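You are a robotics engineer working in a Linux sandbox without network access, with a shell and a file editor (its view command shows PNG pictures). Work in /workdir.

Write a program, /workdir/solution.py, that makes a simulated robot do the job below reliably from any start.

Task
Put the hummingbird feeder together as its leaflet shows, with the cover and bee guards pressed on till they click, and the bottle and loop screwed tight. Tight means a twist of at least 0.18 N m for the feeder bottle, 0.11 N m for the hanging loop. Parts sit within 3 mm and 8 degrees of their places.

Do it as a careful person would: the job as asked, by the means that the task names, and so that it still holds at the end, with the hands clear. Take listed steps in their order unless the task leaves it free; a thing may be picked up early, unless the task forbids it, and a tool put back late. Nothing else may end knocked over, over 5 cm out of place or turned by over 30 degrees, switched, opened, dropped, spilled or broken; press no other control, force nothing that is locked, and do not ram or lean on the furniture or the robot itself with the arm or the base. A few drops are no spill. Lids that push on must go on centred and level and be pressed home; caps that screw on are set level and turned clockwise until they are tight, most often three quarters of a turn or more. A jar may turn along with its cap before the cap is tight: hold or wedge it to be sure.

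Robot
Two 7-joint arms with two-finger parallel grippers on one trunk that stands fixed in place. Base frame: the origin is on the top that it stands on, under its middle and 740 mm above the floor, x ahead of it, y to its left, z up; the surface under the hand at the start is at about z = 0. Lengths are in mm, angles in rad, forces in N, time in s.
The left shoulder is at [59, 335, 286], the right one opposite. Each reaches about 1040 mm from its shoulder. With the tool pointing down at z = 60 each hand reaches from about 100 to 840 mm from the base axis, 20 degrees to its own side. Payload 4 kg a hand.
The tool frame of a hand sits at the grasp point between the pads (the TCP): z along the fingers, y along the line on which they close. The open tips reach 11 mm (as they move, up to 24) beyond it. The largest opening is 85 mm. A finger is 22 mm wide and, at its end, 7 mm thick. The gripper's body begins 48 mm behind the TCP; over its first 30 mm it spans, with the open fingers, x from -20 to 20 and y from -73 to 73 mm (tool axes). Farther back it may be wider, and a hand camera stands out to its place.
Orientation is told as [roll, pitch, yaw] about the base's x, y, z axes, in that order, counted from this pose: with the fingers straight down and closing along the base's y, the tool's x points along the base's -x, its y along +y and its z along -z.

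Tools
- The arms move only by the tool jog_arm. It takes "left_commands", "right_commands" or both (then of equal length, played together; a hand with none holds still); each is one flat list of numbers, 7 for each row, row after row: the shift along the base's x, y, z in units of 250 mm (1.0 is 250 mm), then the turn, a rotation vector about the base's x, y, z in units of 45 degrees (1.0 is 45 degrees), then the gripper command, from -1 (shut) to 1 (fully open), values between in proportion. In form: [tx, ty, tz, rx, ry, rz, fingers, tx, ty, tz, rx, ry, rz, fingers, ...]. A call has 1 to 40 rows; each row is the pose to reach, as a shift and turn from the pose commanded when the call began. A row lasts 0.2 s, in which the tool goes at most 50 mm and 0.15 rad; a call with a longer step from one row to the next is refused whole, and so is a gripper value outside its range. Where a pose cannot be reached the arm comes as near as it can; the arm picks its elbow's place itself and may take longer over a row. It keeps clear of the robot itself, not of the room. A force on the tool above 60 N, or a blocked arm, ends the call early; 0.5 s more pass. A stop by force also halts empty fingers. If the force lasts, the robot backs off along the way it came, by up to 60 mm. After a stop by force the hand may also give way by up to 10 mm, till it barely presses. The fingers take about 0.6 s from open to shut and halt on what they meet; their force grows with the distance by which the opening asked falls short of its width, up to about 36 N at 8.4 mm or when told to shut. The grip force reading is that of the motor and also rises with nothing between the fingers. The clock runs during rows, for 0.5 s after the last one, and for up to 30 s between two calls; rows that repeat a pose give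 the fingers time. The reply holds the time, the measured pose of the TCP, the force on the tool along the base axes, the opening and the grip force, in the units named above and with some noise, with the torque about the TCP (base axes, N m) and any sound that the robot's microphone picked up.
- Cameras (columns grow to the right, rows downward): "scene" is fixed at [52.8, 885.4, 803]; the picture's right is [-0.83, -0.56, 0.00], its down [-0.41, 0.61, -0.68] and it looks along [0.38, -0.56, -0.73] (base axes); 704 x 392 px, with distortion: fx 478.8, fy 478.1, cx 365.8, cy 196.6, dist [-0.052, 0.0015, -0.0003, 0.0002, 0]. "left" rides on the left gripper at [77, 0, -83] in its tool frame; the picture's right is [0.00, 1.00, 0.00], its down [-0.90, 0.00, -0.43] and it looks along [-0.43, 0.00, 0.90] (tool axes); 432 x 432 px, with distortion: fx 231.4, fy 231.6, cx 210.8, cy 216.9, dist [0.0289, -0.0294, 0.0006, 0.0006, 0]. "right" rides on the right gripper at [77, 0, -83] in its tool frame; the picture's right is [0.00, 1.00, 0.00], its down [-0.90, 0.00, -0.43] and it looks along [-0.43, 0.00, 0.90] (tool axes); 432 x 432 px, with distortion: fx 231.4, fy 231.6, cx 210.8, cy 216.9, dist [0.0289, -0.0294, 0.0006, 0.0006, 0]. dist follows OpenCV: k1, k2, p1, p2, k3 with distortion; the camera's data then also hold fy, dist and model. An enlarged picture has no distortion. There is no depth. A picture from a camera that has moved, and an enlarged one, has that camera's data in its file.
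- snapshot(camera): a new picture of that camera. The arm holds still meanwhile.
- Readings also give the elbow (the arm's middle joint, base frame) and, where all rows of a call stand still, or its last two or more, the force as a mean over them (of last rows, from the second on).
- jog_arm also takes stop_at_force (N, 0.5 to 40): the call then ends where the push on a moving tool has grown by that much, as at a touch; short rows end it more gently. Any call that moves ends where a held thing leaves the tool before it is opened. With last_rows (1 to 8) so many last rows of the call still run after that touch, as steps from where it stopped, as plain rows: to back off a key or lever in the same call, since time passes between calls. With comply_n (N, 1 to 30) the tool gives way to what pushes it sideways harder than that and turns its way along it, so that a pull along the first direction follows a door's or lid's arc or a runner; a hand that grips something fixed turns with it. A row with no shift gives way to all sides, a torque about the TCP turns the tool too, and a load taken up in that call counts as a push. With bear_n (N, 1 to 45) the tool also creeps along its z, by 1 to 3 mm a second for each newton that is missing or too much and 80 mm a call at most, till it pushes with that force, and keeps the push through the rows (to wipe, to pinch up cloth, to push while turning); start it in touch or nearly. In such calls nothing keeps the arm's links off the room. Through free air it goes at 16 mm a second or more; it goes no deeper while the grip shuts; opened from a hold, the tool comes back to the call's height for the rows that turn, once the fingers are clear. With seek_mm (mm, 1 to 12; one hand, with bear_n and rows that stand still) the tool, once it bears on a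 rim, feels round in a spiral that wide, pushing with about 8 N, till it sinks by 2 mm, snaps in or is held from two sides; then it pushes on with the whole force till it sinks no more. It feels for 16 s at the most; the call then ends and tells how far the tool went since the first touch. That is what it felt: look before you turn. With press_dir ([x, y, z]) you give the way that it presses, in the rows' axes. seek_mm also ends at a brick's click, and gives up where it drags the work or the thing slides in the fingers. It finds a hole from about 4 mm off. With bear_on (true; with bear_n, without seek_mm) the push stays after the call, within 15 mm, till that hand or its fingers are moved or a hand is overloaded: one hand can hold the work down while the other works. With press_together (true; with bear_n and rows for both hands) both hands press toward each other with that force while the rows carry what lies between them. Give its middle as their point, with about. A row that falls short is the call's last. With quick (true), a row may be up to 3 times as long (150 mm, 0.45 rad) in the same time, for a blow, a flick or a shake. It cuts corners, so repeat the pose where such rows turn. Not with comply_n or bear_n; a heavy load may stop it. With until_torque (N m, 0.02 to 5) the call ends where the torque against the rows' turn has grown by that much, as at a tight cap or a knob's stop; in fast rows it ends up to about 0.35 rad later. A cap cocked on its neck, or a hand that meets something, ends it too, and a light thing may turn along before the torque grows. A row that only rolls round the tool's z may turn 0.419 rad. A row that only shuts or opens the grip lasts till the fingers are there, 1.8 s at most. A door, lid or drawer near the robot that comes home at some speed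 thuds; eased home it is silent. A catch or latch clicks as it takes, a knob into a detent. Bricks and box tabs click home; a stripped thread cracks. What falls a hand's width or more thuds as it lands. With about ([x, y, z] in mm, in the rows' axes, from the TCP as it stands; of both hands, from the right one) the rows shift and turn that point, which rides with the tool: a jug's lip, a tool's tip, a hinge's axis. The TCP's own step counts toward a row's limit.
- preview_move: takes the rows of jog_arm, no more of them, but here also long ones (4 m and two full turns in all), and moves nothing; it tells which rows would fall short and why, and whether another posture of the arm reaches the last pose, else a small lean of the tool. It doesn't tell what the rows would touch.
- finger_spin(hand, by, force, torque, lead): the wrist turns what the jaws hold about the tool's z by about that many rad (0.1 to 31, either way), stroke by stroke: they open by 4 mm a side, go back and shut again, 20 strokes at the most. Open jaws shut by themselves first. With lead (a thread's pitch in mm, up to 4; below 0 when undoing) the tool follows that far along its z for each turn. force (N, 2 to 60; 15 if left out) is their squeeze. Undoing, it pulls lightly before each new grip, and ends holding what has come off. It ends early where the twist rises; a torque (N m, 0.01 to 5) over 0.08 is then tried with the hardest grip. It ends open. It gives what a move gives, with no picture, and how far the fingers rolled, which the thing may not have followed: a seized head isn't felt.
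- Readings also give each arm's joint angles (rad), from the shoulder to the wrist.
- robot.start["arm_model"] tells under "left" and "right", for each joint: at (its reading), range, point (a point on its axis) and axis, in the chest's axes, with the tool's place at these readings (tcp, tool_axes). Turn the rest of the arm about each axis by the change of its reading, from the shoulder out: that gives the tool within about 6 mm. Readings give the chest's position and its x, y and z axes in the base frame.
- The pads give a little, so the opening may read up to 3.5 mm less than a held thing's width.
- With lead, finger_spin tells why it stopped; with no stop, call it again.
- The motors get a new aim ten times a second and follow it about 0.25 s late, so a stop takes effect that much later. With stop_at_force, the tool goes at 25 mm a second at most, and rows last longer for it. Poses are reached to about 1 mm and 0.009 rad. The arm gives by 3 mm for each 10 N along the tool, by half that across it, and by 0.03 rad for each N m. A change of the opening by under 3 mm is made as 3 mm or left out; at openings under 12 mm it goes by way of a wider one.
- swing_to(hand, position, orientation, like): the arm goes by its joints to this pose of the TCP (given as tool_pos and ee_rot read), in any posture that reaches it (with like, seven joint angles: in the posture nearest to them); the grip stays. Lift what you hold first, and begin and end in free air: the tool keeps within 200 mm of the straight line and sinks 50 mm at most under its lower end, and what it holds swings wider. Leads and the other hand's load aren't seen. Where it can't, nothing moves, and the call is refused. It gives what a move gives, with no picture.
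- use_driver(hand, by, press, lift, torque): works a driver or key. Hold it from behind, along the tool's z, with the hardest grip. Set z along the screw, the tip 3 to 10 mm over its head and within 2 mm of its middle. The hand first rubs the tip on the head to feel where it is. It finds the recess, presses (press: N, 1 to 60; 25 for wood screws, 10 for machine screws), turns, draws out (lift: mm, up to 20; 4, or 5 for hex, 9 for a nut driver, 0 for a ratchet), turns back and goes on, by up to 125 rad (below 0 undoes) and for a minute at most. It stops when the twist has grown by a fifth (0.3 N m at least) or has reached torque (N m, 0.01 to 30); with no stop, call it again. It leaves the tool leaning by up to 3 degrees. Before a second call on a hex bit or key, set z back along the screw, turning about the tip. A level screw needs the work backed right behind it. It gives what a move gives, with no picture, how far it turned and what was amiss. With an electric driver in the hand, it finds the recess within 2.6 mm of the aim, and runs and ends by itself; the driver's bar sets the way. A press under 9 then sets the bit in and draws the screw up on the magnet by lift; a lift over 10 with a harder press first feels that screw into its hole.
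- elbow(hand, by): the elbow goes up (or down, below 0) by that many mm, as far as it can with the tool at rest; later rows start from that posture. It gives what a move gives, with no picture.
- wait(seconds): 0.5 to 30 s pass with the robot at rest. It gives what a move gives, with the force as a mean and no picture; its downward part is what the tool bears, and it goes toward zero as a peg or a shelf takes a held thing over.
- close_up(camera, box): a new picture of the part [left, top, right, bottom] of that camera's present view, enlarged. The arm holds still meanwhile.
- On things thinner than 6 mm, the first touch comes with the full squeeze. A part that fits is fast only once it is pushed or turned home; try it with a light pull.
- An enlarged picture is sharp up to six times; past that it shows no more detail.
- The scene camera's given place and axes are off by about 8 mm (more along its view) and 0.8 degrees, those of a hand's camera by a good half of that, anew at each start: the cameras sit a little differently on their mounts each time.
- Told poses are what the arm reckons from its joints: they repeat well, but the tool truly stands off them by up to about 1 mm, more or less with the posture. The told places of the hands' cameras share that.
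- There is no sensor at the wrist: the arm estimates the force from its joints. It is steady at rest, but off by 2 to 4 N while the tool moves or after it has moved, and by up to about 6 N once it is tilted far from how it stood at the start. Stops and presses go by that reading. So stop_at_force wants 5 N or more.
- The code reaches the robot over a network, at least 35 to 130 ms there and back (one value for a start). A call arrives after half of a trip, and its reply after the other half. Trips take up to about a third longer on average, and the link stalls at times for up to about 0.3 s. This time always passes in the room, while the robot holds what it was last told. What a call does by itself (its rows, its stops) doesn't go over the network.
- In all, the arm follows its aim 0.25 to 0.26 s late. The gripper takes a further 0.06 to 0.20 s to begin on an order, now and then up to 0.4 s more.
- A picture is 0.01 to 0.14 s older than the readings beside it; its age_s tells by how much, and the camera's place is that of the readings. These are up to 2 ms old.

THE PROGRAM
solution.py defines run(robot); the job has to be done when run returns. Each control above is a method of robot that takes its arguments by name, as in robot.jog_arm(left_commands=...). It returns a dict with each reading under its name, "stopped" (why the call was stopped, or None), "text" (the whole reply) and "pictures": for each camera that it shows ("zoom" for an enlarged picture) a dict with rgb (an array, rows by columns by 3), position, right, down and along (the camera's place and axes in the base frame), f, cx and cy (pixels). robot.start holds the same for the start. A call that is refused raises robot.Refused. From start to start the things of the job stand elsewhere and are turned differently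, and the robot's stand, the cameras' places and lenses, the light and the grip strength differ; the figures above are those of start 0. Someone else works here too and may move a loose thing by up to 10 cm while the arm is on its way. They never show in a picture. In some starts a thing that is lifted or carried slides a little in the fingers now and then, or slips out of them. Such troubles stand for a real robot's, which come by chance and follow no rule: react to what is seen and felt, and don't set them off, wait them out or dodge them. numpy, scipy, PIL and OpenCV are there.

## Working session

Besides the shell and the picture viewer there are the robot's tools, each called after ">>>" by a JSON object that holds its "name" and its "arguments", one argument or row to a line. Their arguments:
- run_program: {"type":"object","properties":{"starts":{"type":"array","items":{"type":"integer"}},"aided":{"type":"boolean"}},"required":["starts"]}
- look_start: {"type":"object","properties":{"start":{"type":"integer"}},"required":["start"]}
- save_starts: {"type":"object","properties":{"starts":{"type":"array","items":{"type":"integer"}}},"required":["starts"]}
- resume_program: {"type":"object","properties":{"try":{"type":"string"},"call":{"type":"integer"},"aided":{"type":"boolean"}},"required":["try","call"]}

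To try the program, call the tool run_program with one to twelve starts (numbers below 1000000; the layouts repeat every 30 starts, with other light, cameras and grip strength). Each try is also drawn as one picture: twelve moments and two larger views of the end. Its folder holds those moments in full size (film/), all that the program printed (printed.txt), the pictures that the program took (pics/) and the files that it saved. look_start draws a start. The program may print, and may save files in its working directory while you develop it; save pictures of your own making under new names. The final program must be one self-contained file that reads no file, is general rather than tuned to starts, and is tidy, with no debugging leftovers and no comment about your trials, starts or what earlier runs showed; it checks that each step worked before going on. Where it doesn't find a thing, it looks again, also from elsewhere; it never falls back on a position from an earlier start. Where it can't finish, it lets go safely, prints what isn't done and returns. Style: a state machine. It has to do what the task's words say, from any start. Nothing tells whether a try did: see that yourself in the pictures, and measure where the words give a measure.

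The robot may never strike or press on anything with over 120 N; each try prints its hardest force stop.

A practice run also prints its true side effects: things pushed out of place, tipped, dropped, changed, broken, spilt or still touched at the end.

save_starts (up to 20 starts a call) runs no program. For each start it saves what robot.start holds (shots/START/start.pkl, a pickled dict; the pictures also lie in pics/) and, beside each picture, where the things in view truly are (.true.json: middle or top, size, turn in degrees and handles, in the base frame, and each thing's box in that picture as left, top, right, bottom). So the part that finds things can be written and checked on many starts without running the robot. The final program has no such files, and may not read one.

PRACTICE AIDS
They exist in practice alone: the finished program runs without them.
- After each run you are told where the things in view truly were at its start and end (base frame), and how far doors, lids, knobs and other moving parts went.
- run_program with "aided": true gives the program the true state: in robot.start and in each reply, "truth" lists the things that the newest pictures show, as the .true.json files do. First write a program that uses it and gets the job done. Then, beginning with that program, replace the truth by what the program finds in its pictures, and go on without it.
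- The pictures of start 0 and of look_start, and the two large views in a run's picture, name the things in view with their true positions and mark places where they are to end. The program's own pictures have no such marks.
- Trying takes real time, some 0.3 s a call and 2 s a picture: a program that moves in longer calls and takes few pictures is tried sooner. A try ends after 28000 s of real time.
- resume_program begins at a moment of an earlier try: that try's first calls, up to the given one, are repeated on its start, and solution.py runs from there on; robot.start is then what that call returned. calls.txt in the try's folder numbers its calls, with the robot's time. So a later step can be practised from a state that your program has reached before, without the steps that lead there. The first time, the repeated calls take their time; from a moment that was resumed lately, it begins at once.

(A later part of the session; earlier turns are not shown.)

```bash
cd /workdir && cat src/f_fit.py src/g_bench.py
```

```text
# --------------------------------------------------------------------------- fitting outlines to a picture

CUES = ("red", "yellow", "green", "blue", "white", "black", "hole", "rich", "pale")


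@dataclass
class Outline:
    """Points on the edges that a shape should show, their outward directions and the cue inside each."""
    points: np.ndarray
    normals: np.ndarray
    cues: np.ndarray

    def __len__(self):
        return len(self.cues)


@dataclass
class Fit:
    frame: Frame
    support: float      # the share of the outline that the picture bears out
    length: float       # how much of the outline that is, in mm
    doubt: np.ndarray   # standard errors of the shift and the turn


class Photo:
    """A view made ready for fitting."""

    def __init__(self, view, gains):
        self.view = view
        self.rgb = cv2.GaussianBlur(view.rgb.astype(np.float32) * gains, (0, 0), 0.8) + 4
        maps = tint_maps(self.rgb, 0.16)
        maps["white"] = np.log(self.rgb.min(2)) / 0.25
        maps["black"] = maps["hole"] = -np.log(self.rgb.max(2)) / 0.45
        maps["pale"] = self.rgb.min(2) / self.rgb.max(2) / 0.2
        maps["rich"] = -maps["pale"]
        self.cues = np.array([maps[name] for name in CUES], np.float32)
        self.hand = self.mask([view.tool.apply(points) for points in hand_pieces(view.gap)])

    def hull(self, points):
        pixels = np.clip(self.view.project(points), -4000, 4000)
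        return pixels, cv2.convexHull(pixels.astype(np.float32), returnPoints=False, clockwise=False)[:, 0]

    def mask(self, clouds, margin=0.0):
        """The pixels that convex pieces hide, with a margin in mm round them."""
        mask = np.zeros(self.rgb.shape[:2], np.uint8)
        for pixels, order in map(self.hull, clouds):
            cv2.fillConvexPoly(mask, np.round(pixels[order]).astype(np.int32), 1)
        return cv2.distanceTransform(1 - mask, cv2.DIST_L2, 3) <= margin * self.view.scale(self.view.tool.p)

    def outline(self, shape, frame, hidden, spacing=3.5):
        """The visible edges of a shape, a list of convex pieces (cue, points) that is painted from far to near."""
        eye = frame.inverse().apply(self.view.camera.p)[2]
        depths = []
        for cue, points in shape:
            depths.append(depths[-1] if cue == "hole" else abs(points[:, 2].mean() - eye))
        shape = [shape[k] for k in np.argsort(np.negative(depths), kind="stable")]
        painted, found = np.full(hidden.shape, -1, np.int16), []
        for number, (cue, points) in enumerate(shape):
            pixels, order = self.hull(frame.apply(points))
            cv2.fillConvexPoly(painted, np.round(pixels[order] * 8).astype(np.int32), number, shift=3)
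            if cue in CUES:
                order = np.r_[order, order[0]]
                sides = np.diff(pixels[order], axis=0)
                run = np.r_[0, np.cumsum(np.linalg.norm(sides, axis=1) + 1e-6)]
                at = np.interp(np.arange(spacing / 2, run[-1], spacing), run, np.arange(len(run)))
                k = np.minimum(at.astype(int), len(sides) - 1)
                share = (at - k)[:, None]
                found.append(np.c_[points[order[k]] * (1 - share) + points[order[k + 1]] * share,
                                   sides[k, ::-1] * [1, -1] / np.diff(run)[k, None], np.full(len(k), number)])
        found = np.vstack(found)
        points, normals, numbers = found[:, :3], found[:, 3:5], found[:, 5].astype(int)
        pixels = self.view.project(frame.apply(points))
        keep = np.all((pixels > 5) & (pixels < np.subtract(hidden.shape[::-1], 6)), 1)
        points, normals, numbers, pixels = points[keep], normals[keep], numbers[keep], pixels[keep]
        inside, outside = (tuple(np.round(pixels + d * normals).astype(int).T[::-1]) for d in (-1.5, 3))
        cues = np.array([CUES.index(cue) if cue in CUES else -1 for cue, _ in shape] + [-2])
        keep = ((painted[inside] <= numbers) & (painted[outside] < numbers) & (cues[painted[outside]] != cues[numbers])
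                & ~hidden[inside] & ~hidden[outside])
        return Outline(points[keep], normals[keep], cues[numbers[keep]])

    def cue_at(self, cues, pixels):
        cols, rows = (np.clip(np.round(pixels[..., k]).astype(int), 0, self.cues.shape[2 - k] - 1) for k in (0, 1))
        return self.cues[cues[:, None], rows, cols]

    def edges(self, outline, pixels, reach):
        """How far out from each pixel its edge lies, and whether there is one."""
        steps = np.arange(-reach - 4, reach + 5)
        spots = pixels[:, None] + outline.normals[:, None] * steps[:, None]
        profile = self.cue_at(outline.cues, spots)
        drop = profile[:, 2:-6] + profile[:, 1:-7] - profile[:, 6:-2] - profile[:, 7:-1]
        best = (np.minimum(drop / 2, 1.5) * (1 - 0.3 * (steps[4:-4] / reach) ** 2)).argmax(1)
        colours = np.nan_to_num(np.sqrt(sample(self.rgb, spots)))
        slope = np.linalg.norm(colours[:, 2:] - colours[:, :-2], axis=2)
        row = np.arange(len(best))
        peak = best + 1 + slope[row[:, None], best[:, None] + np.arange(1, 6)].argmax(1)
        a, b, c = (slope[row, peak + k] for k in (-1, 0, 1))
        fine = np.clip((a - c) / (2 * np.minimum(a - 2 * b + c, -1e-6)), -0.5, 0.5)
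        return steps[peak + 1] + fine, drop[row, best] > 0.7

    def search(self, shape, frames, reach, hidden):
        """The frame, and its level shift within reach, whose outline matches best."""
        best = (-math.inf, frames[0])
        for frame in frames:
            outline = self.outline(shape, frame, hidden, 5)
            if len(outline) < 8:
                continue
            points = frame.apply(outline.points)
            middle = points.mean(0)
            scale = self.view.scale(middle)
            step = max(2.0, 0.8 * scale, reach * scale / 14)
            grid = np.arange(-round(reach * scale / step), round(reach * scale / step) + 1) * step / scale
            shifts = np.array([(x, y, 0) for x in grid for y in grid if math.hypot(x, y) <= reach * 1.05])
            pixels = self.view.project(points[:, None] + shifts)
            band = outline.normals[:, None] * max(2.5, 0.8 * step)
            drop = self.cue_at(outline.cues, pixels - band) - self.cue_at(outline.cues, pixels + band)
            scores = np.clip(drop, -0.5, 1).mean(0)
            best = max(best, (scores.max(), frame.moved(shifts[scores.argmax()])), key=lambda hit: hit[0])
        return best[1]

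    def fit(self, shape, frame, slack, hidden, reach=2.5, axes=np.eye(3), pivot=0.0):
        """Moves the frame till the outline lies on the edges.

        Slack holds the likely errors of the frame along and about the axes, at the height pivot of the shape.
        """
        slack, start, change = np.array(slack, float), frame, np.zeros(6)
        centre = start.apply([0, 0, pivot])
        scale = self.view.scale(centre)

        def placed(x):
            turn = rotation(axes @ (x[3:] * slack[3:]))
            return Frame(centre + axes @ (x[:3] * slack[:3]) + turn @ (start.p - centre), turn @ start.R)

        for span in (reach, reach * 0.7, reach * 0.45, 0.7, 0.5):
            outline, span = self.outline(shape, frame, hidden), max(2, round(span * scale))
            if len(outline) < 8:
                return Fit(start, 0.0, 0.0, slack)
            pixels = self.view.project(frame.apply(outline.points))
            offset, there = self.edges(outline, pixels, span)
            moves = [self.view.project(placed(change + 0.01 * unit).apply(outline.points)) for unit in np.eye(6)]
            slopes = ((np.array(moves) - pixels) * outline.normals).sum(2).T / 0.01
            step, noise = np.zeros(6), max(0.7, 0.15 * scale)
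            for width in np.geomspace(span, max(noise, span / 5), 5):
                weights = there / (1 + ((offset - slopes @ step) / width) ** 2) ** 2 / (4 * noise ** 2)
                stiffness = slopes.T @ (weights[:, None] * slopes) + np.eye(6)
                step = np.linalg.solve(stiffness, slopes.T @ (weights * offset) - change)
            change += step
            frame = placed(change)
        leeway = 0.4 + 0.009 * np.linalg.norm(outline.points - outline.points.mean(0), axis=1)
        agree = there & (np.abs(offset - slopes @ step) < np.maximum(1.3, leeway * scale))
        return Fit(frame, agree.mean(), agree.sum() * 3.5 / scale, slack * np.sqrt(np.diag(np.linalg.inv(stiffness))))


def mount_error(photos, shape, frame):
    """How the camera truly sits on the hand, from photos of one upright thing; and the miss that is left."""
    x = np.r_[np.zeros(6), frame.p[:2]]
    for reach in (12, 3, 0):
        error, sights = Frame(x[:3], rotation(x[3:6])), []
        for photo in photos:
            photo.view.camera, guess = photo.view.told @ error, upright([*x[6:], 0])
            if reach:
                guess = photo.search(shape, [guess], reach, photo.hand)
            fit = photo.fit(shape, guess, (3, 3, 0, 0, 0, 0), photo.hand, 1.5)
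            if fit.support > 0.4:
                local = photo.view.camera.inverse().apply(fit.frame.apply([0, 0, 10]))
                sights.append((photo.view.told, local[:2] / local[2]))

        def misses(x):
            error = Frame(x[:3], rotation(x[3:6]))
            seen = [(told @ error).inverse().apply([*x[6:], 10]) for told, _ in sights]
            return np.r_[np.ravel([p[:2] - p[2] * ray for p, (_, ray) in zip(seen, sights)]), x[:3] / 25, x[3:6] * 20]

        result = optimize.least_squares(misses, x, loss="soft_l1", f_scale=0.4, x_scale=[1, 1, 1, .005, .005, .005, 1, 1])
        x = result.x
    if len(sights) < 0.8 * len(photos):
        return None, math.inf
    return Frame(x[:3], rotation(x[3:6])), float(np.sqrt(np.mean(result.fun[:-6] ** 2)))


# --------------------------------------------------------------------------- what stands where

MAP_LOW, MAP_HIGH = (-60, -450), (800, 800)
FAR_SIDE = -300      # to the right of this the working hand hardly reaches
WALL_HEIGHT = 124    # higher than the body of any part
ROBOT_COLUMNS = np.array([[60, 335, 48, 340], [60, -335, 48, 340],    # the shoulders, and the trunk's foot and mast
                          [0, 0, 56, 60], [38, 0, 44, 115], [-22, 0, 34, 500], [-85, 0, 48, 600]], float)


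class Feeder:
    """The parts that are together so far, each with its place in the feeder's frame."""

    def __init__(self):
        self.frame, self.places, self.turn_known = None, [], True

    def count(self, kind):
        return sum(other is kind for other, _ in self.places)

    def open_places(self, kind):
        """Where a part of this kind is still to go."""
        points = circle(PORT_CIRCLE, kind.seat, 4) if kind.count > 1 else [UP * kind.seat]
        return [upright(point) for point in points
                if not any(other is kind and norm(place.p - point) < 1 for other, place in self.places)]

    def parts(self):
        return [Part(kind, self.frame @ place) for kind, place in self.places]

    def shape(self, *shown):
        """Its pieces. Only those of the kinds named show their edges; the others just hide what is behind them."""
        pieces = []
        for kind, place in self.places:
            if kind in shown:
                pieces += [(cue, place.apply(points)) for cue, points in kind.shape]
            elif kind is FLOWER:
                pieces.append((None, place.apply(lathe((16, 0), (16, 10)))))
            elif kind is not BASIN:
                pieces += [(None, place.apply(points)) for cue, points in kind.shape if cue != "hole"]
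        return pieces


class Bench:
    """The loose parts, the feeder, the other things and the bare table top."""

    def __init__(self):
        self.parts, self.feeder, self.site = [], Feeder(), None
        self.room = self.sure_room = ROBOT_COLUMNS    # with and without the specks that may be errors of depth
        self.far_side = []                            # clouds of points from the helper's camera
        self.mistakes, self.margins = [], None

    def loose(self, kind):
        return [part for part in self.parts if part.kind is kind]

    def columns(self, without=None, feeder=True):
        parts = [part for part in self.parts if part is not without] + (self.feeder.parts() if feeder else [])
        return np.vstack([self.room] + [part.columns() for part in parts])

    def read(self, views, gains, clouds):
        """Makes the map anew from wide views and the points that they show in depth."""
        overview = Overview(views, gains, MAP_LOW, MAP_HIGH, ROBOT_COLUMNS[:1])
        self.follow_feeder(overview)
        together, before, self.parts = self.feeder.parts(), self.parts, []
        tall, thick = (room_columns(clouds, together, least) for least in (1, 5))
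        walls = thick[(thick[:, 3] > WALL_HEIGHT) & (distances(thick, ROBOT_COLUMNS) > 35)]

        def doubts(hit):
            return len(same_as(hit, self.mistakes)), not same_as(hit, before), hit.middle[1] < FAR_SIDE

        for kind in KINDS:
            wanted = kind.count - self.feeder.count(kind)
            hits = sorted((hit for hit in (overview.find(kind) if wanted else []) if not behind(hit, walls)), key=doubts)
            self.parts += [hit for hit in hits if plausible(hit, self.parts + together, tall)][:wanted]
        for part in self.parts:
            for old in same_as(part, before):
                part.troubles, part.sure = old.troubles, old.sure
        self.room, self.sure_room = (self.room_from(clouds + self.far_side, least) for least in (1, 5))
        self.margins = overview.table_margins(self.parts + together)

    def room_from(self, clouds, least):
        """The columns of the robot and of the other things. Any within the feeder are errors of depth."""
        together = self.feeder.parts()
        columns = room_columns(clouds, self.parts + together, least)
        if together:
            columns = columns[distances(columns, np.vstack([part.columns() for part in together])) > 0]
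        return np.vstack([ROBOT_COLUMNS, columns])

    def follow_feeder(self, overview):
        """Finds the feeder by its widest part, in case it has been moved."""
        feeder = self.feeder
        kind = next((kind for kind in (PERCH, COVER, BASIN) if feeder.count(kind)), None)
        for hit in overview.find(kind, kind.seat)[:1] if kind else []:
            if 8 < norm(hit.frame.p - feeder.frame.p) < 150:
                feeder.frame, feeder.turn_known = upright(hit.frame.p, feeder.frame.yaw), False
                self.site = hit.frame.p

    def forget_specks(self):
        """Keeps only the sure columns of the room; tells whether that changes anything."""
        changed, self.room = len(self.room) > len(self.sure_room), self.sure_room
        return changed

    def spots(self, shoulder, radius, step):
        """Points with that much table round them, where the hand can work from straight above.

        Gives them with their distances from the shoulder and from the end of the bare table.
        """
        x, y = np.mgrid[MAP_LOW[0]:MAP_HIGH[0]:step, MAP_LOW[1]:MAP_HIGH[1]:step]
        points = np.c_[x.ravel(), y.ravel(), np.zeros(x.size)]
        cols, rows = ((points[:, :2] - MAP_LOW) / CELL).astype(int).T
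        reach, margin = np.hypot(*(points - shoulder)[:, :2].T), self.margins[rows, cols]
        ahead = points[:, 0] > 170 + 0.4 * np.maximum(0, 100 - points[:, 1])
        keep = (margin > radius) & (reach > 275) & (reach < 580) & ahead
        return points[keep], reach[keep], margin[keep]

    def free_spots(self, shoulder, part, radius):
        """Places (cost, point) to lay a part aside: clear of the site and the other things, and far from the edge."""
        points, reach, margin = self.spots(shoulder, max(radius + 12, 35), 16)
        room = np.minimum(distances(points, self.columns(part)), np.hypot(*(points - self.site)[:, :2].T) - 90) - radius
        costs = (((reach - 380) / 200) ** 2 + np.maximum(0, 45 - room) / 15
                 + np.maximum(0, 90 + 0.7 * part.kind.height - margin) / 45
                 + np.hypot(*(points - part.frame.p)[:, :2].T) / 400)
        order = [k for k in np.argsort(costs) if room[k] > 8]
        return [(costs[k], points[k]) for k in order[:150]]

    def site_cost(self, points, part):
        """What it costs to build at these points on account of a loose part: 1 or more to lay it aside."""
        gap = distances(points, part.columns())
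        if part.kind is BASIN:
            return np.zeros(len(points))
        if part.kind in (COVER, PERCH):
            return np.where(gap < 66, math.inf, np.maximum(0, 80 - gap) / 30)
        return np.where(gap < (100 if part.kind in (BOTTLE, LOOP) else 86), {BOTTLE: 5, LOOP: 2}.get(part.kind, 1), 0)

    def choose_site(self, shoulder, other_shoulder):
        """Where to build: easy for both arms, with as few parts to lay aside as may be."""
        points, reach, margin = self.spots(shoulder, 62, 8)
        room = np.minimum(distances(points, self.sure_room), distances(points, self.room) + 40)
        tall = distances(points, self.sure_room[self.sure_room[:, 3] > 90])
        across = np.hypot(*(points - other_shoulder)[:, :2].T)
        costs = (((reach - 410) / 130) ** 2 + (np.maximum(0, 590 - across) / 80) ** 2
                 + (np.maximum(0, across - 780) / 80) ** 2 + (np.maximum(0, 140 - room) / 25) ** 2
                 + (np.maximum(0, 175 - tall) / 25) ** 2 + np.maximum(0, 170 - margin) / 60
                 + sum(self.site_cost(points, part) for part in self.parts))
        costs[(reach < 320) | (room < 100)] = math.inf
        if not np.isfinite(costs).any():
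            raise Lost("there is no room to build the feeder")
        self.site = points[costs.argmin()]

    def in_the_way(self, part):
        """The parts to lay aside first: those on the site of the basin, and those that crowd a troublesome part."""
        return [other for other in self.parts if other is not part and (
            part.kind is BASIN and self.site_cost(self.site[None], other)[0] >= 1
            or part.troubles > other.troubles + 1 and gap_between(part, other) < 35)]


def distances(points, columns):
    """For each point, how far the nearest column stands from it."""
    return np.array([(np.hypot(*(columns[:, :2] - point[:2]).T) - columns[:, 2]).min(initial=999) for point in points])


def gap_between(part, other):
    own = part.columns()
    return (distances(own, other.columns()) - own[:, 2]).min()


def same_as(part, others):
    return [other for other in others if other.kind is part.kind and norm(other.middle - part.middle) < 20]


def behind(part, walls):
    """Whether something tall stands between a likely part and the working shoulder: it is then a picture on that."""
    way = np.linspace([*part.middle[:2], 0], [*ROBOT_COLUMNS[0, :2], 0], 40)
    return np.sum(distances(walls, way) < 35) > 8


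def plausible(part, others, tall):
    """Whether a likely part lies on the table in a place that nothing else takes."""
    own, overhang = part.columns(), 16 if part.kind is BOTTLE else 6
    over = tall[tall[:, 3] > own[:, 3].max() + 30]
    crowded = np.sum(distances(over, own) < 6) > 2 + part.kind.radius / 4
    return not crowded and all(gap_between(part, other) > -overhang for other in others)
```

```bash
cd /workdir && cat src/h_hand.py src/i_eye.py
```

```text
# --------------------------------------------------------------------------- planning moves

YAWS = np.arange(24) * TAU / 24
LEANS = np.radians([0, 10, -10, 18, -18, 26, -26, 34, -34, 42, -42])
PAD = 11.0             # half the width of a finger
EMPTY_GAP = 3.0        # below this opening nothing is between the fingers
LEVEL_KINDS = (FLOWER, GUARD, MOAT)    # go on only with the fingers straight down
SMALL_KINDS = (GUARD, LOOP)            # may come to rest in many ways
DETOUR = 4.0           # the cost of a grasp after which a part has to be laid down and taken anew
GIVE = 0.3             # how far the arm gives along the tool for each newton
FIRST_TWIST, LAST_TWIST = -0.6, -5.6   # the tool's yaw against its bearing at the ends of a screwing stroke


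@dataclass
class Option:
    """One way to do a thing: the hand travels to near, and works at pose with the fingers at most that far open."""
    cost: float
    near: Frame
    pose: Frame
    opening: float
    detail: object = None


def alike(a, b, distance, angle):
    return norm(a.p - b.p) < distance and np.trace(a.R.T @ b.R) > 1 + 2 * math.cos(angle)


def at_height(polar, z):
    return np.r_[polar[:2], z, polar[3:]]


def headroom(pose, balls):
    """How far the bulky balls stay above the table."""
    return (pose.apply(balls[:, :3])[:, 2] - balls[:, 3] + 8 * (balls[:, 3] < 7)).min()


def grip_pose(point, width, yaw, lean, past):
    """The tool pose with the lower corner of the tips at the height of the point, and that far past it."""
    pose, side = tool_pose([0, 0, 0], yaw, lean), math.copysign(1, lean)
    return pose.moved(point + side * past * heading(yaw) - pose.R @ [-side * PAD, 0, tip_reach(width)])


def centring(lean, depth):
    """How far past a point the tips' corner goes, for the pads to be centred on it that much higher up."""
    sin, cos = abs(math.sin(lean)), math.cos(lean)
    return min(PAD * cos, depth * (cos / (sin + 1e-9) - sin / cos) / 2)


def can_stand(hold):
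    """Whether a part that sits like this in the tool's frame can be stood on the table."""
    standing = hold.inverse()
    return standing.R[2, 2] < 0.01 and headroom(standing, hand_balls(FULL_OPENING)) > 6


def standing_grasps(part):
    kind, frame = part.kind, part.frame
    first = {COVER: PI / 4, PERCH: 0.0, LOOP: PI / 2}.get(kind)
    yaws = YAWS if first is None else frame.yaw + first + np.arange(0, TAU - 0.1, kind.period)
    for yaw, lean in itertools.product(yaws, LEANS[-2:] if part.upside_down else LEANS):
        sin, (low, high) = abs(math.sin(lean)), kind.wall
        tips_z = max(1.7, low - 10 * sin) if kind in LEVEL_KINDS else low
        cost = 2 * sin + 2 * (lean != 0 and kind not in (BASIN, COVER, PERCH))
        for aside in (-53.5, 53.5) if kind is BASIN else (0,):
            point = part.middle + UP * (tips_z - kind.height / 2) + aside * heading(yaw + PI / 2)
            yield cost, grip_pose(point, kind.width, yaw, lean, centring(lean, high - tips_z)), part.opening, kind.gaps


def lying_grasps(part):
    """Grasps that lean toward the part's top let it be stood up; the others serve to lay it elsewhere."""
    kind = part.kind
    gaps = (kind.gaps[0], 31.5) if kind is LOOP else kind.gaps    # its ring is wider than its nut
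    for side, lean in itertools.product((1, -1), np.radians(np.arange(-40, 60, 7.5) + 2.5)):
        yaw = part.bearing + (side < 0) * PI
        if kind is BOTTLE:
            best, pose = 0.55, tool_pose(part.frame.apply([0, 0, 74]), yaw, side * lean)
        else:    # the tips reach about as far as its foot; farther if a loop's ring droops, to keep off that
            along = 4.5 + 6 * part.frame.R[2, 2] if kind is LOOP else -2.5
            foot = part.frame.apply([0, 0, along]) * [1, 1, 0] + 1.7 * UP
            best, pose = 0.8, grip_pose(foot, kind.width, yaw, side * lean, 2 * PAD * math.cos(lean))
        if can_stand(pose.inverse() @ part.frame):
            yield 2 * abs(lean - best), pose, part.opening, gaps
        elif kind is BOTTLE:
            yield DETOUR + abs(lean), pose, part.opening, gaps


def shifting_grasps(part):
    """Grasps that serve to lay a small lying part elsewhere: best across its foot, at need from any side."""
    kind = part.kind
    for turn, lean, aside in itertools.product(YAWS, LEANS, (0, -6, 6)):
        askew = abs(math.sin(turn))
        along, width = (6.5, kind.width) if askew < 0.3 else (kind.height / 2, max(kind.height, 19))
        point = part.frame.apply([0, 0, along]) * [1, 1, 0] + 1.7 * UP + aside * heading(part.bearing + turn)
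        pose = grip_pose(point, width, part.bearing + turn, lean, centring(lean, 7))
        cost = DETOUR + abs(lean) + 2 * askew + 3 * abs(math.sin(2 * turn)) + abs(aside) / 3
        yield cost, pose, width + 13, (kind.gaps[0] - 2, width + 9)


def grasps(part):
    """Options to take a part, each with the openings that then show a good hold."""
    if part.stands or part.upside_down:
        ways = standing_grasps(part)
    else:
        ways = [*lying_grasps(part), *(shifting_grasps(part) if part.kind in SMALL_KINDS else [])]
    back = 50 + max(part.kind.radius, 0 if part.stands else part.kind.height / 2 - 10)
    return [Option(cost, pose.back(back), pose, opening, gaps) for cost, pose, opening, gaps in ways]


def lookouts(part):
    """Options to look down at a part."""
    point = part.middle + UP * (part.kind.height / 2 + 75)
    poses = [(tool_pose(point, yaw, lean).back(far), far) for yaw in YAWS[::2] for lean in LEANS for far in (0, 70)]
    return [Option(4 * DETOUR + 2 * abs(pose.lean) + far / 30, pose, pose, 60) for pose, far in poses]


class Hand(Arm):
    """An arm that finds its way among the things on the bench, and the part that it holds."""

    def __init__(self, link, side, bench):
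        super().__init__(link, side)
        self.bench, self.held, self.hold = bench, None, ORIGIN
        self.width = self.least_gap = 0.0    # the opening at which the part was taken, and that at which it is gone

    @property
    def load(self):
        """Where the held part is."""
        return self.pose @ self.hold

    def ranked(self, options, columns):
        """The options that are within reach and clear of the columns as (cost, option), the easiest first."""
        twist = self.polar_now()[3]
        heap = [(option.cost + 0.05 * abs(self.polar(option.pose)[3] - twist), k, False) for k, option in enumerate(options)]
        heapq.heapify(heap)
        while heap:
            cost, k, judged = heapq.heappop(heap)
            option = options[k]
            if judged:
                yield cost, option
                continue
            cost, balls = cost + max(self.strain(option.near), self.strain(option.pose)), hand_balls(option.opening)
            if cost < math.inf and headroom(option.pose, balls) > 8:
                room = clearance([option.pose] + line(option.pose, option.near, 20), balls, columns).min()
                if room > 1.5:
                    heapq.heappush(heap, (cost + (max(0, 14 - room) / 8) ** 2, k, True))

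    def least_cost(self, options, columns):
        return next(self.ranked(options, columns), [math.inf])[0]

    def route(self, goal, gap, columns):
        """The lowest clear way to a pose: up, round the shoulder and down. None if there is none."""
        balls, margin, floor = hand_balls(gap), 10, 65
        if self.held:
            own = self.held.balls()
            balls = np.vstack([balls, np.c_[self.hold.apply(own[:, :3]), own[:, 3]]])
            margin, floor = (24 if self.held.kind is BASIN else 10), 36
        ends = [self.polar_now(), self.polar(goal)]
        low, high = sorted(end[2] for end in ends)
        heights = [*np.arange(high, max(high, 430) + 1, 15), *np.arange(high - 40, max(low, 240), -40)]
        # close by the trunk no height gives the full margin
        tops = [self.from_polar(at_height(end, max(heights))) for end in ends]
        first, last = np.maximum(-4, clearance(tops, balls, columns) - 1)
        # turning while steeply leant would flip the wrist
        steep = max(ends[0][4], ends[1][4]) > 0.7 and abs(ends[1][3] - ends[0][3]) > 1
        for z, plumb, detour in itertools.product(heights, (True, False) if steep else (False,), (None, 380)):
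            outer = inner = [at_height(end, z) for end in ends]
            if plumb:
                inner = [np.r_[0.7 * near[:3] + 0.3 * far[:3], near[3], 0] for near, far in (outer, outer[::-1])]
            corners = [outer[0], *(np.r_[detour or polar[0], polar[1:]] for polar in inner), outer[1]]
            level = [self.from_polar(corners[0])] + self.arc(corners, 14)
            steps = 2 * np.arange(len(level))
            margins = np.minimum(margin, np.minimum(first + steps, last + steps[::-1]))
            if (min(headroom(pose, balls) for pose in level) > floor and np.all(clearance(level, balls, columns) > margins)
                    and max(map(self.strain, level[1::3] + level[-1:])) < math.inf):
                return self.arc([ends[0], *corners, ends[1]])
        return None

    def plan(self, options, clear_of=None, avoid=NO_COLUMNS):
        """The easiest option with the way to it, or None. At the work itself, only clear_of counts."""
        columns, failed = np.vstack([self.bench.columns(self.held), avoid]), []
        for _, option in self.ranked(options, columns if clear_of is None else clear_of):
            if len(failed) == 12:
                break
            if not any(alike(option.pose, pose, 30, 0.1) for pose in failed):
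                path = self.route(option.near, option.opening, columns)
                if path and self.reaches(path + line(option.near, option.pose)):
                    return option, path
                failed.append(option.pose)
        return None

    def reach(self, options, clear_of=None, avoid=NO_COLUMNS):
        """Travels to the easiest option and returns it."""
        self.unflip()
        plan = self.plan(options, clear_of, avoid)
        if not plan:
            raise Blocked(f"the {self.side} hand finds no clear pose within reach")
        option, path = plan
        self.asked = 0 if self.held else option.opening
        why = self.follow(path)
        self.check_hold()
        if why:
            raise (Bumped if "force" in why else Trouble)(f"the {self.side} hand did not get through: {why}")
        self.raise_elbow()
        return option

    def travel(self, pose):
        return self.reach([Option(0, pose, pose, FULL_OPENING)])

    def check_hold(self):
        if self.held and self.gap < self.least_gap:
            name, self.least_gap = self.held.kind.name, EMPTY_GAP
            if self.gap > EMPTY_GAP:
                raise Lost(f"the {name} has turned in the fingers")
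            self.held = None
            raise Lost(f"the {name} has slipped out of the fingers")

    def close_at(self, pose, gaps, name):
        """Feels its way to the pose and shuts the fingers, to an opening between the two gaps."""
        opening = self.asked
        self.go(pose.back(42))
        if self.feel(pose, 8) and norm(self.pose.p - pose.p) > 2.5:
            self.go(pose.back(50))
            raise Trouble(f"the fingers met something on their way to the {name}")
        self.width = self.fingers(0)
        if not gaps[0] < self.width < gaps[1]:
            self.fingers(opening)
            self.go(pose.back(50))
            raise Trouble(f"the fingers did not get a good hold of the {name}")

    def grip(self, part, pose, gaps):
        """Takes the part; the closing fingers draw it to their middle."""
        self.close_at(pose, gaps, part.kind.name)
        self.held, self.hold = part, self.pose.inverse() @ part.frame
        self.least_gap = min(0.7 * self.width - 1, gaps[0])
        self.hold.p[1] = (pose.inverse() @ part.frame).p[1]

    def ease(self):
        """Takes the push off what the tool bears on."""
        self.rise(GIVE * max(0.0, self.read("force")[2]))

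    def let_go(self, gap, rise):
        self.ease()
        self.held = None
        self.fingers(gap)
        self.rise(rise)

    def bear(self, push):
        self.follow([self.aim] * 5, bear_n=push)

    def roll(self, angle, **options):
        """Turns about the upright through the TCP, clockwise below 0, and then stands still."""
        count = math.ceil(abs(angle) / 0.3)
        turns = [angle * k / count for k in range(1, count + 1)] + [angle] * 2
        why = self.follow([Frame(self.aim.p, turn_z(a) @ self.aim.R) for a in turns], **options)
        self.check_hold()
        if why:
            raise Trouble(f"the {self.side} hand could not turn: {why}")

    @property
    def stroke(self):
        """How far the wrist may still turn clockwise."""
        return self.polar_now()[3] - LAST_TWIST

    def regrip(self, angle):
        """Opens, turns back by the angle and takes the held part again."""
        part, kind = self.held, self.held.kind
        part.frame, self.held = self.load, None
        pose = grip_pose(part.frame.p + UP * kind.wall[0], kind.width, self.aim.yaw, 0, PAD)
        self.ease()
        self.fingers(kind.opening)
        self.go(pose.back(7))
        self.roll(angle)
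        self.go(Frame(pose.p, turn_z(angle) @ pose.R))
        self.width = self.fingers(0)
        if not kind.gaps[0] < self.width < kind.gaps[1]:
            raise Trouble(f"the fingers did not get a good hold of the {kind.name}")
        self.held, self.hold = part, self.pose.inverse() @ part.frame
        self.hold.p[1] = 0


# --------------------------------------------------------------------------- looking

FAR_STATIONS = [(520 + 20 * (-1) ** k, math.radians(35 - 11 * k), 370, -0.5, 0) for k in range(10)]
NEAR_STATIONS = [(250 + 20 * (-1) ** k, math.radians(20 * k - 65), 330, -PI, 0) for k in range(8)]
HELPER_STATIONS = [(480 + 20 * (-1) ** k, math.radians(46 - 11 * k), 400, -0.6, 0) for k in range(8)]


def turned(frame, angle, pivot):
    """The frame turned about the vertical through the height pivot of its own axis."""
    centre = frame.apply([0, 0, pivot])
    return Frame(centre + turn_z(angle) @ (frame.p - centre), turn_z(angle) @ frame.R)


def find_upright(photo, shape, guess, hidden, reach, period=0.0, turn_known=False):
    """Fits an upright shape: its place first and then, unless it is round, its turn."""
    size = max(np.hypot(*points[:, :2].T).max() for _, points in shape)
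    coarse = np.arange(0, period, 0.3) if period and size < 20 else [0.0]
    frame = photo.search(shape, [turned(guess, angle, 0) for angle in coarse], reach, hidden)
    if period and size >= 20 and not turn_known:
        frame = photo.fit(shape, frame, (3, 3, 0, 0, 0, 0), hidden).frame
        marks = [(cue if 30 < norm(points[:, :2].mean(0)) < 60 else None, points) for cue, points in shape]
        frame = photo.search(marks, [turned(frame, angle, 0) for angle in np.arange(-period / 2, period / 2, 0.025)], 0, hidden)
    return photo.fit(shape, frame, (3, 3, 0, 0, 0, 0.1 if period else 0), hidden)


def find_part(photo, kind, guess, reach):
    """Fits a loose part that rests much as the guess has it."""
    if Part(kind, guess).stands:
        return find_upright(photo, kind.shape, guess, photo.hand, reach, kind.period)
    pivot = kind.height / 2
    shape = [(None if cue == "pale" else cue, points) for cue, points in kind.shape if cue != "hole"]
    if Part(kind, guess).upside_down:
        return find_upright(photo, shape + [("hole", lathe((5.8, 0)))], guess, photo.hand, reach)
    frames = [turned(guess, angle, pivot) for angle in np.arange(-10, 11) * min(0.067, 1.4 / pivot)]
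    frame = photo.search(shape, frames, reach, photo.hand)
    return photo.fit(shape, frame, (3, 3, 0, 0, 0, 0.1), photo.hand, pivot=pivot)


def ways_to_rest(part):
    """Frames in which a part may rest about where it was seen; the small ones tumble when they fall."""
    kind, spot = part.kind, part.middle * [1, 1, 0]
    if kind not in SMALL_KINDS:
        return [part.frame]
    frames = [lying(kind, spot, part.bearing + k * TAU / 5, rest) for k in range(5) for rest in kind.rests]
    return frames + [upright(spot)] + [Frame(spot + UP * kind.height, turn_y(PI))] * (kind is GUARD)


class Eye:
    """The camera on the working hand."""

    def __init__(self, hand):
        self.hand, self.mount_error, self.gains = hand, ORIGIN, None
        self.lens = hand.link.robot.start["pictures"][hand.side]

    def photo(self, point, radius):
        """An enlarged picture of what lies within the radius of a point."""
        local = (self.hand.pose @ CAMERA_MOUNT @ self.mount_error).inverse().apply(point)
        size, scale = len(self.lens["rgb"]), self.lens["f"] / local[2]
        half = min(size // 2 - 1, max(36, round(radius * scale)))
        centre = np.clip([self.lens["cx"], self.lens["cy"]] + scale * local[:2], half, size - half)
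        picture = self.hand.picture([int(v) for v in (*(centre - half), *(centre + half))])
        photo = Photo(View(picture, self.mount_error, self.hand.gap), self.gains)
        if self.hand.held:
            photo.hand |= photo.mask([self.hand.load.apply(points) for _, points in self.hand.held.kind.shape], 1.5)
        return photo

    def sweep(self, shift):
        """Wide pictures of the whole bench, from two arcs high above it."""
        pictures = self.hand.tour(np.add(FAR_STATIONS + NEAR_STATIONS, [0, shift, 0, 0, 0]))
        self.gains = table_colour([View(picture, self.mount_error) for picture in pictures])
        return pictures

    def study(self, pictures):
        """Hands the bench the views of a sweep, with the points that they show in depth."""
        views = [View(picture, self.mount_error) for picture in pictures]
        clouds = depth_clouds(views[:len(FAR_STATIONS)]) + depth_clouds(views[len(FAR_STATIONS):])
        self.hand.bench.read(views, self.gains, clouds)

    def calibrate(self, guard):
        """Finds how the camera sits on the hand, from photos of a bee guard from many sides."""
        hand, photos = self.hand, []
        views = [((0, 0), 66), ((50, 30), 100), ((30, -40), 170)]
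        for twist in np.linspace(-5.4, -0.8, 5):
            views.reverse()
            for aside, height in views:
                pose = tool_pose(guard.frame.p + UP * (height + 20), hand.polar(guard.frame)[1] + twist)
                pose = pose.moved(-pose.R @ [*aside, 0])
                try:
                    hand.travel(pose)
                except Trouble:
                    continue
                photos.append(self.photo(guard.middle, 28))
        error, miss = mount_error(photos, GUARD.shape, guard.frame) if len(photos) >= 10 else (None, math.inf)
        if miss < 0.5:
            self.mount_error = error
        return miss < 0.5

    def locate(self, part):
        """Puts right the place of a loose part, from where the hand is."""
        kind = part.kind
        photo = self.photo(part.middle, max(kind.radius, kind.height / 2) + 18)
        fit = find_part(photo, kind, part.frame, 8)
        if fit.support < 0.9:
            others = [find_part(photo, kind, guess, 22) for guess in ways_to_rest(part)]
            fit = max(fit, *others, key=lambda other: other.support + 0.08 * (other.frame.R[:, 2] @ part.frame.R[:, 2]))
        if fit.support < 0.52:
            self.hand.bench.mistakes.append(part)
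            raise Lost(f"the {kind.name} is not where it was")
        part.frame, part.sure = fit.frame, True

    def locate_feeder(self):
        """Puts right the place and turn of the feeder, by the parts that are fast on its base."""
        feeder = self.hand.bench.feeder
        photo = self.photo(feeder.frame.apply([0, 0, 30]), 82)
        shape, period = (feeder.shape(COVER, GUARD), PI / 2) if feeder.count(COVER) else (feeder.shape(BASIN), 0)
        for reach in (6, 22):
            fit = find_upright(photo, shape, feeder.frame, photo.hand, reach, period, feeder.turn_known and reach == 6)
            if fit.support > 0.55 and fit.length > 50:
                feeder.frame, feeder.turn_known = fit.frame, True
                return photo
        raise Lost("the feeder is not where it was")

    def locate_rod(self):
        """Puts right the place of the feeder by its top, where the moat and the loop go."""
        feeder = self.hand.bench.feeder
        photo = self.photo(feeder.frame.apply([0, 0, 165]), 45)
        frame, reach = feeder.frame, 14
        for kind in (MOAT, BOTTLE) if feeder.count(MOAT) else (BOTTLE,):
            fit = find_upright(photo, feeder.shape(kind), frame, photo.hand, reach)
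            if fit.support < 0.45:
                raise Lost("the feeder is not where it was")
            frame, reach = fit.frame, 1.5
        feeder.frame = frame
        return photo

    def sees_in_place(self, photo, kind, place):
        """Whether the photo shows a part at its place on the feeder."""
        frame = self.hand.bench.feeder.frame @ place
        fit = find_upright(photo, kind.shape, frame, photo.hand, 5, kind.period, turn_known=True)
        return fit.support > 0.45 and norm(fit.frame.p - frame.p) < 2.5
```

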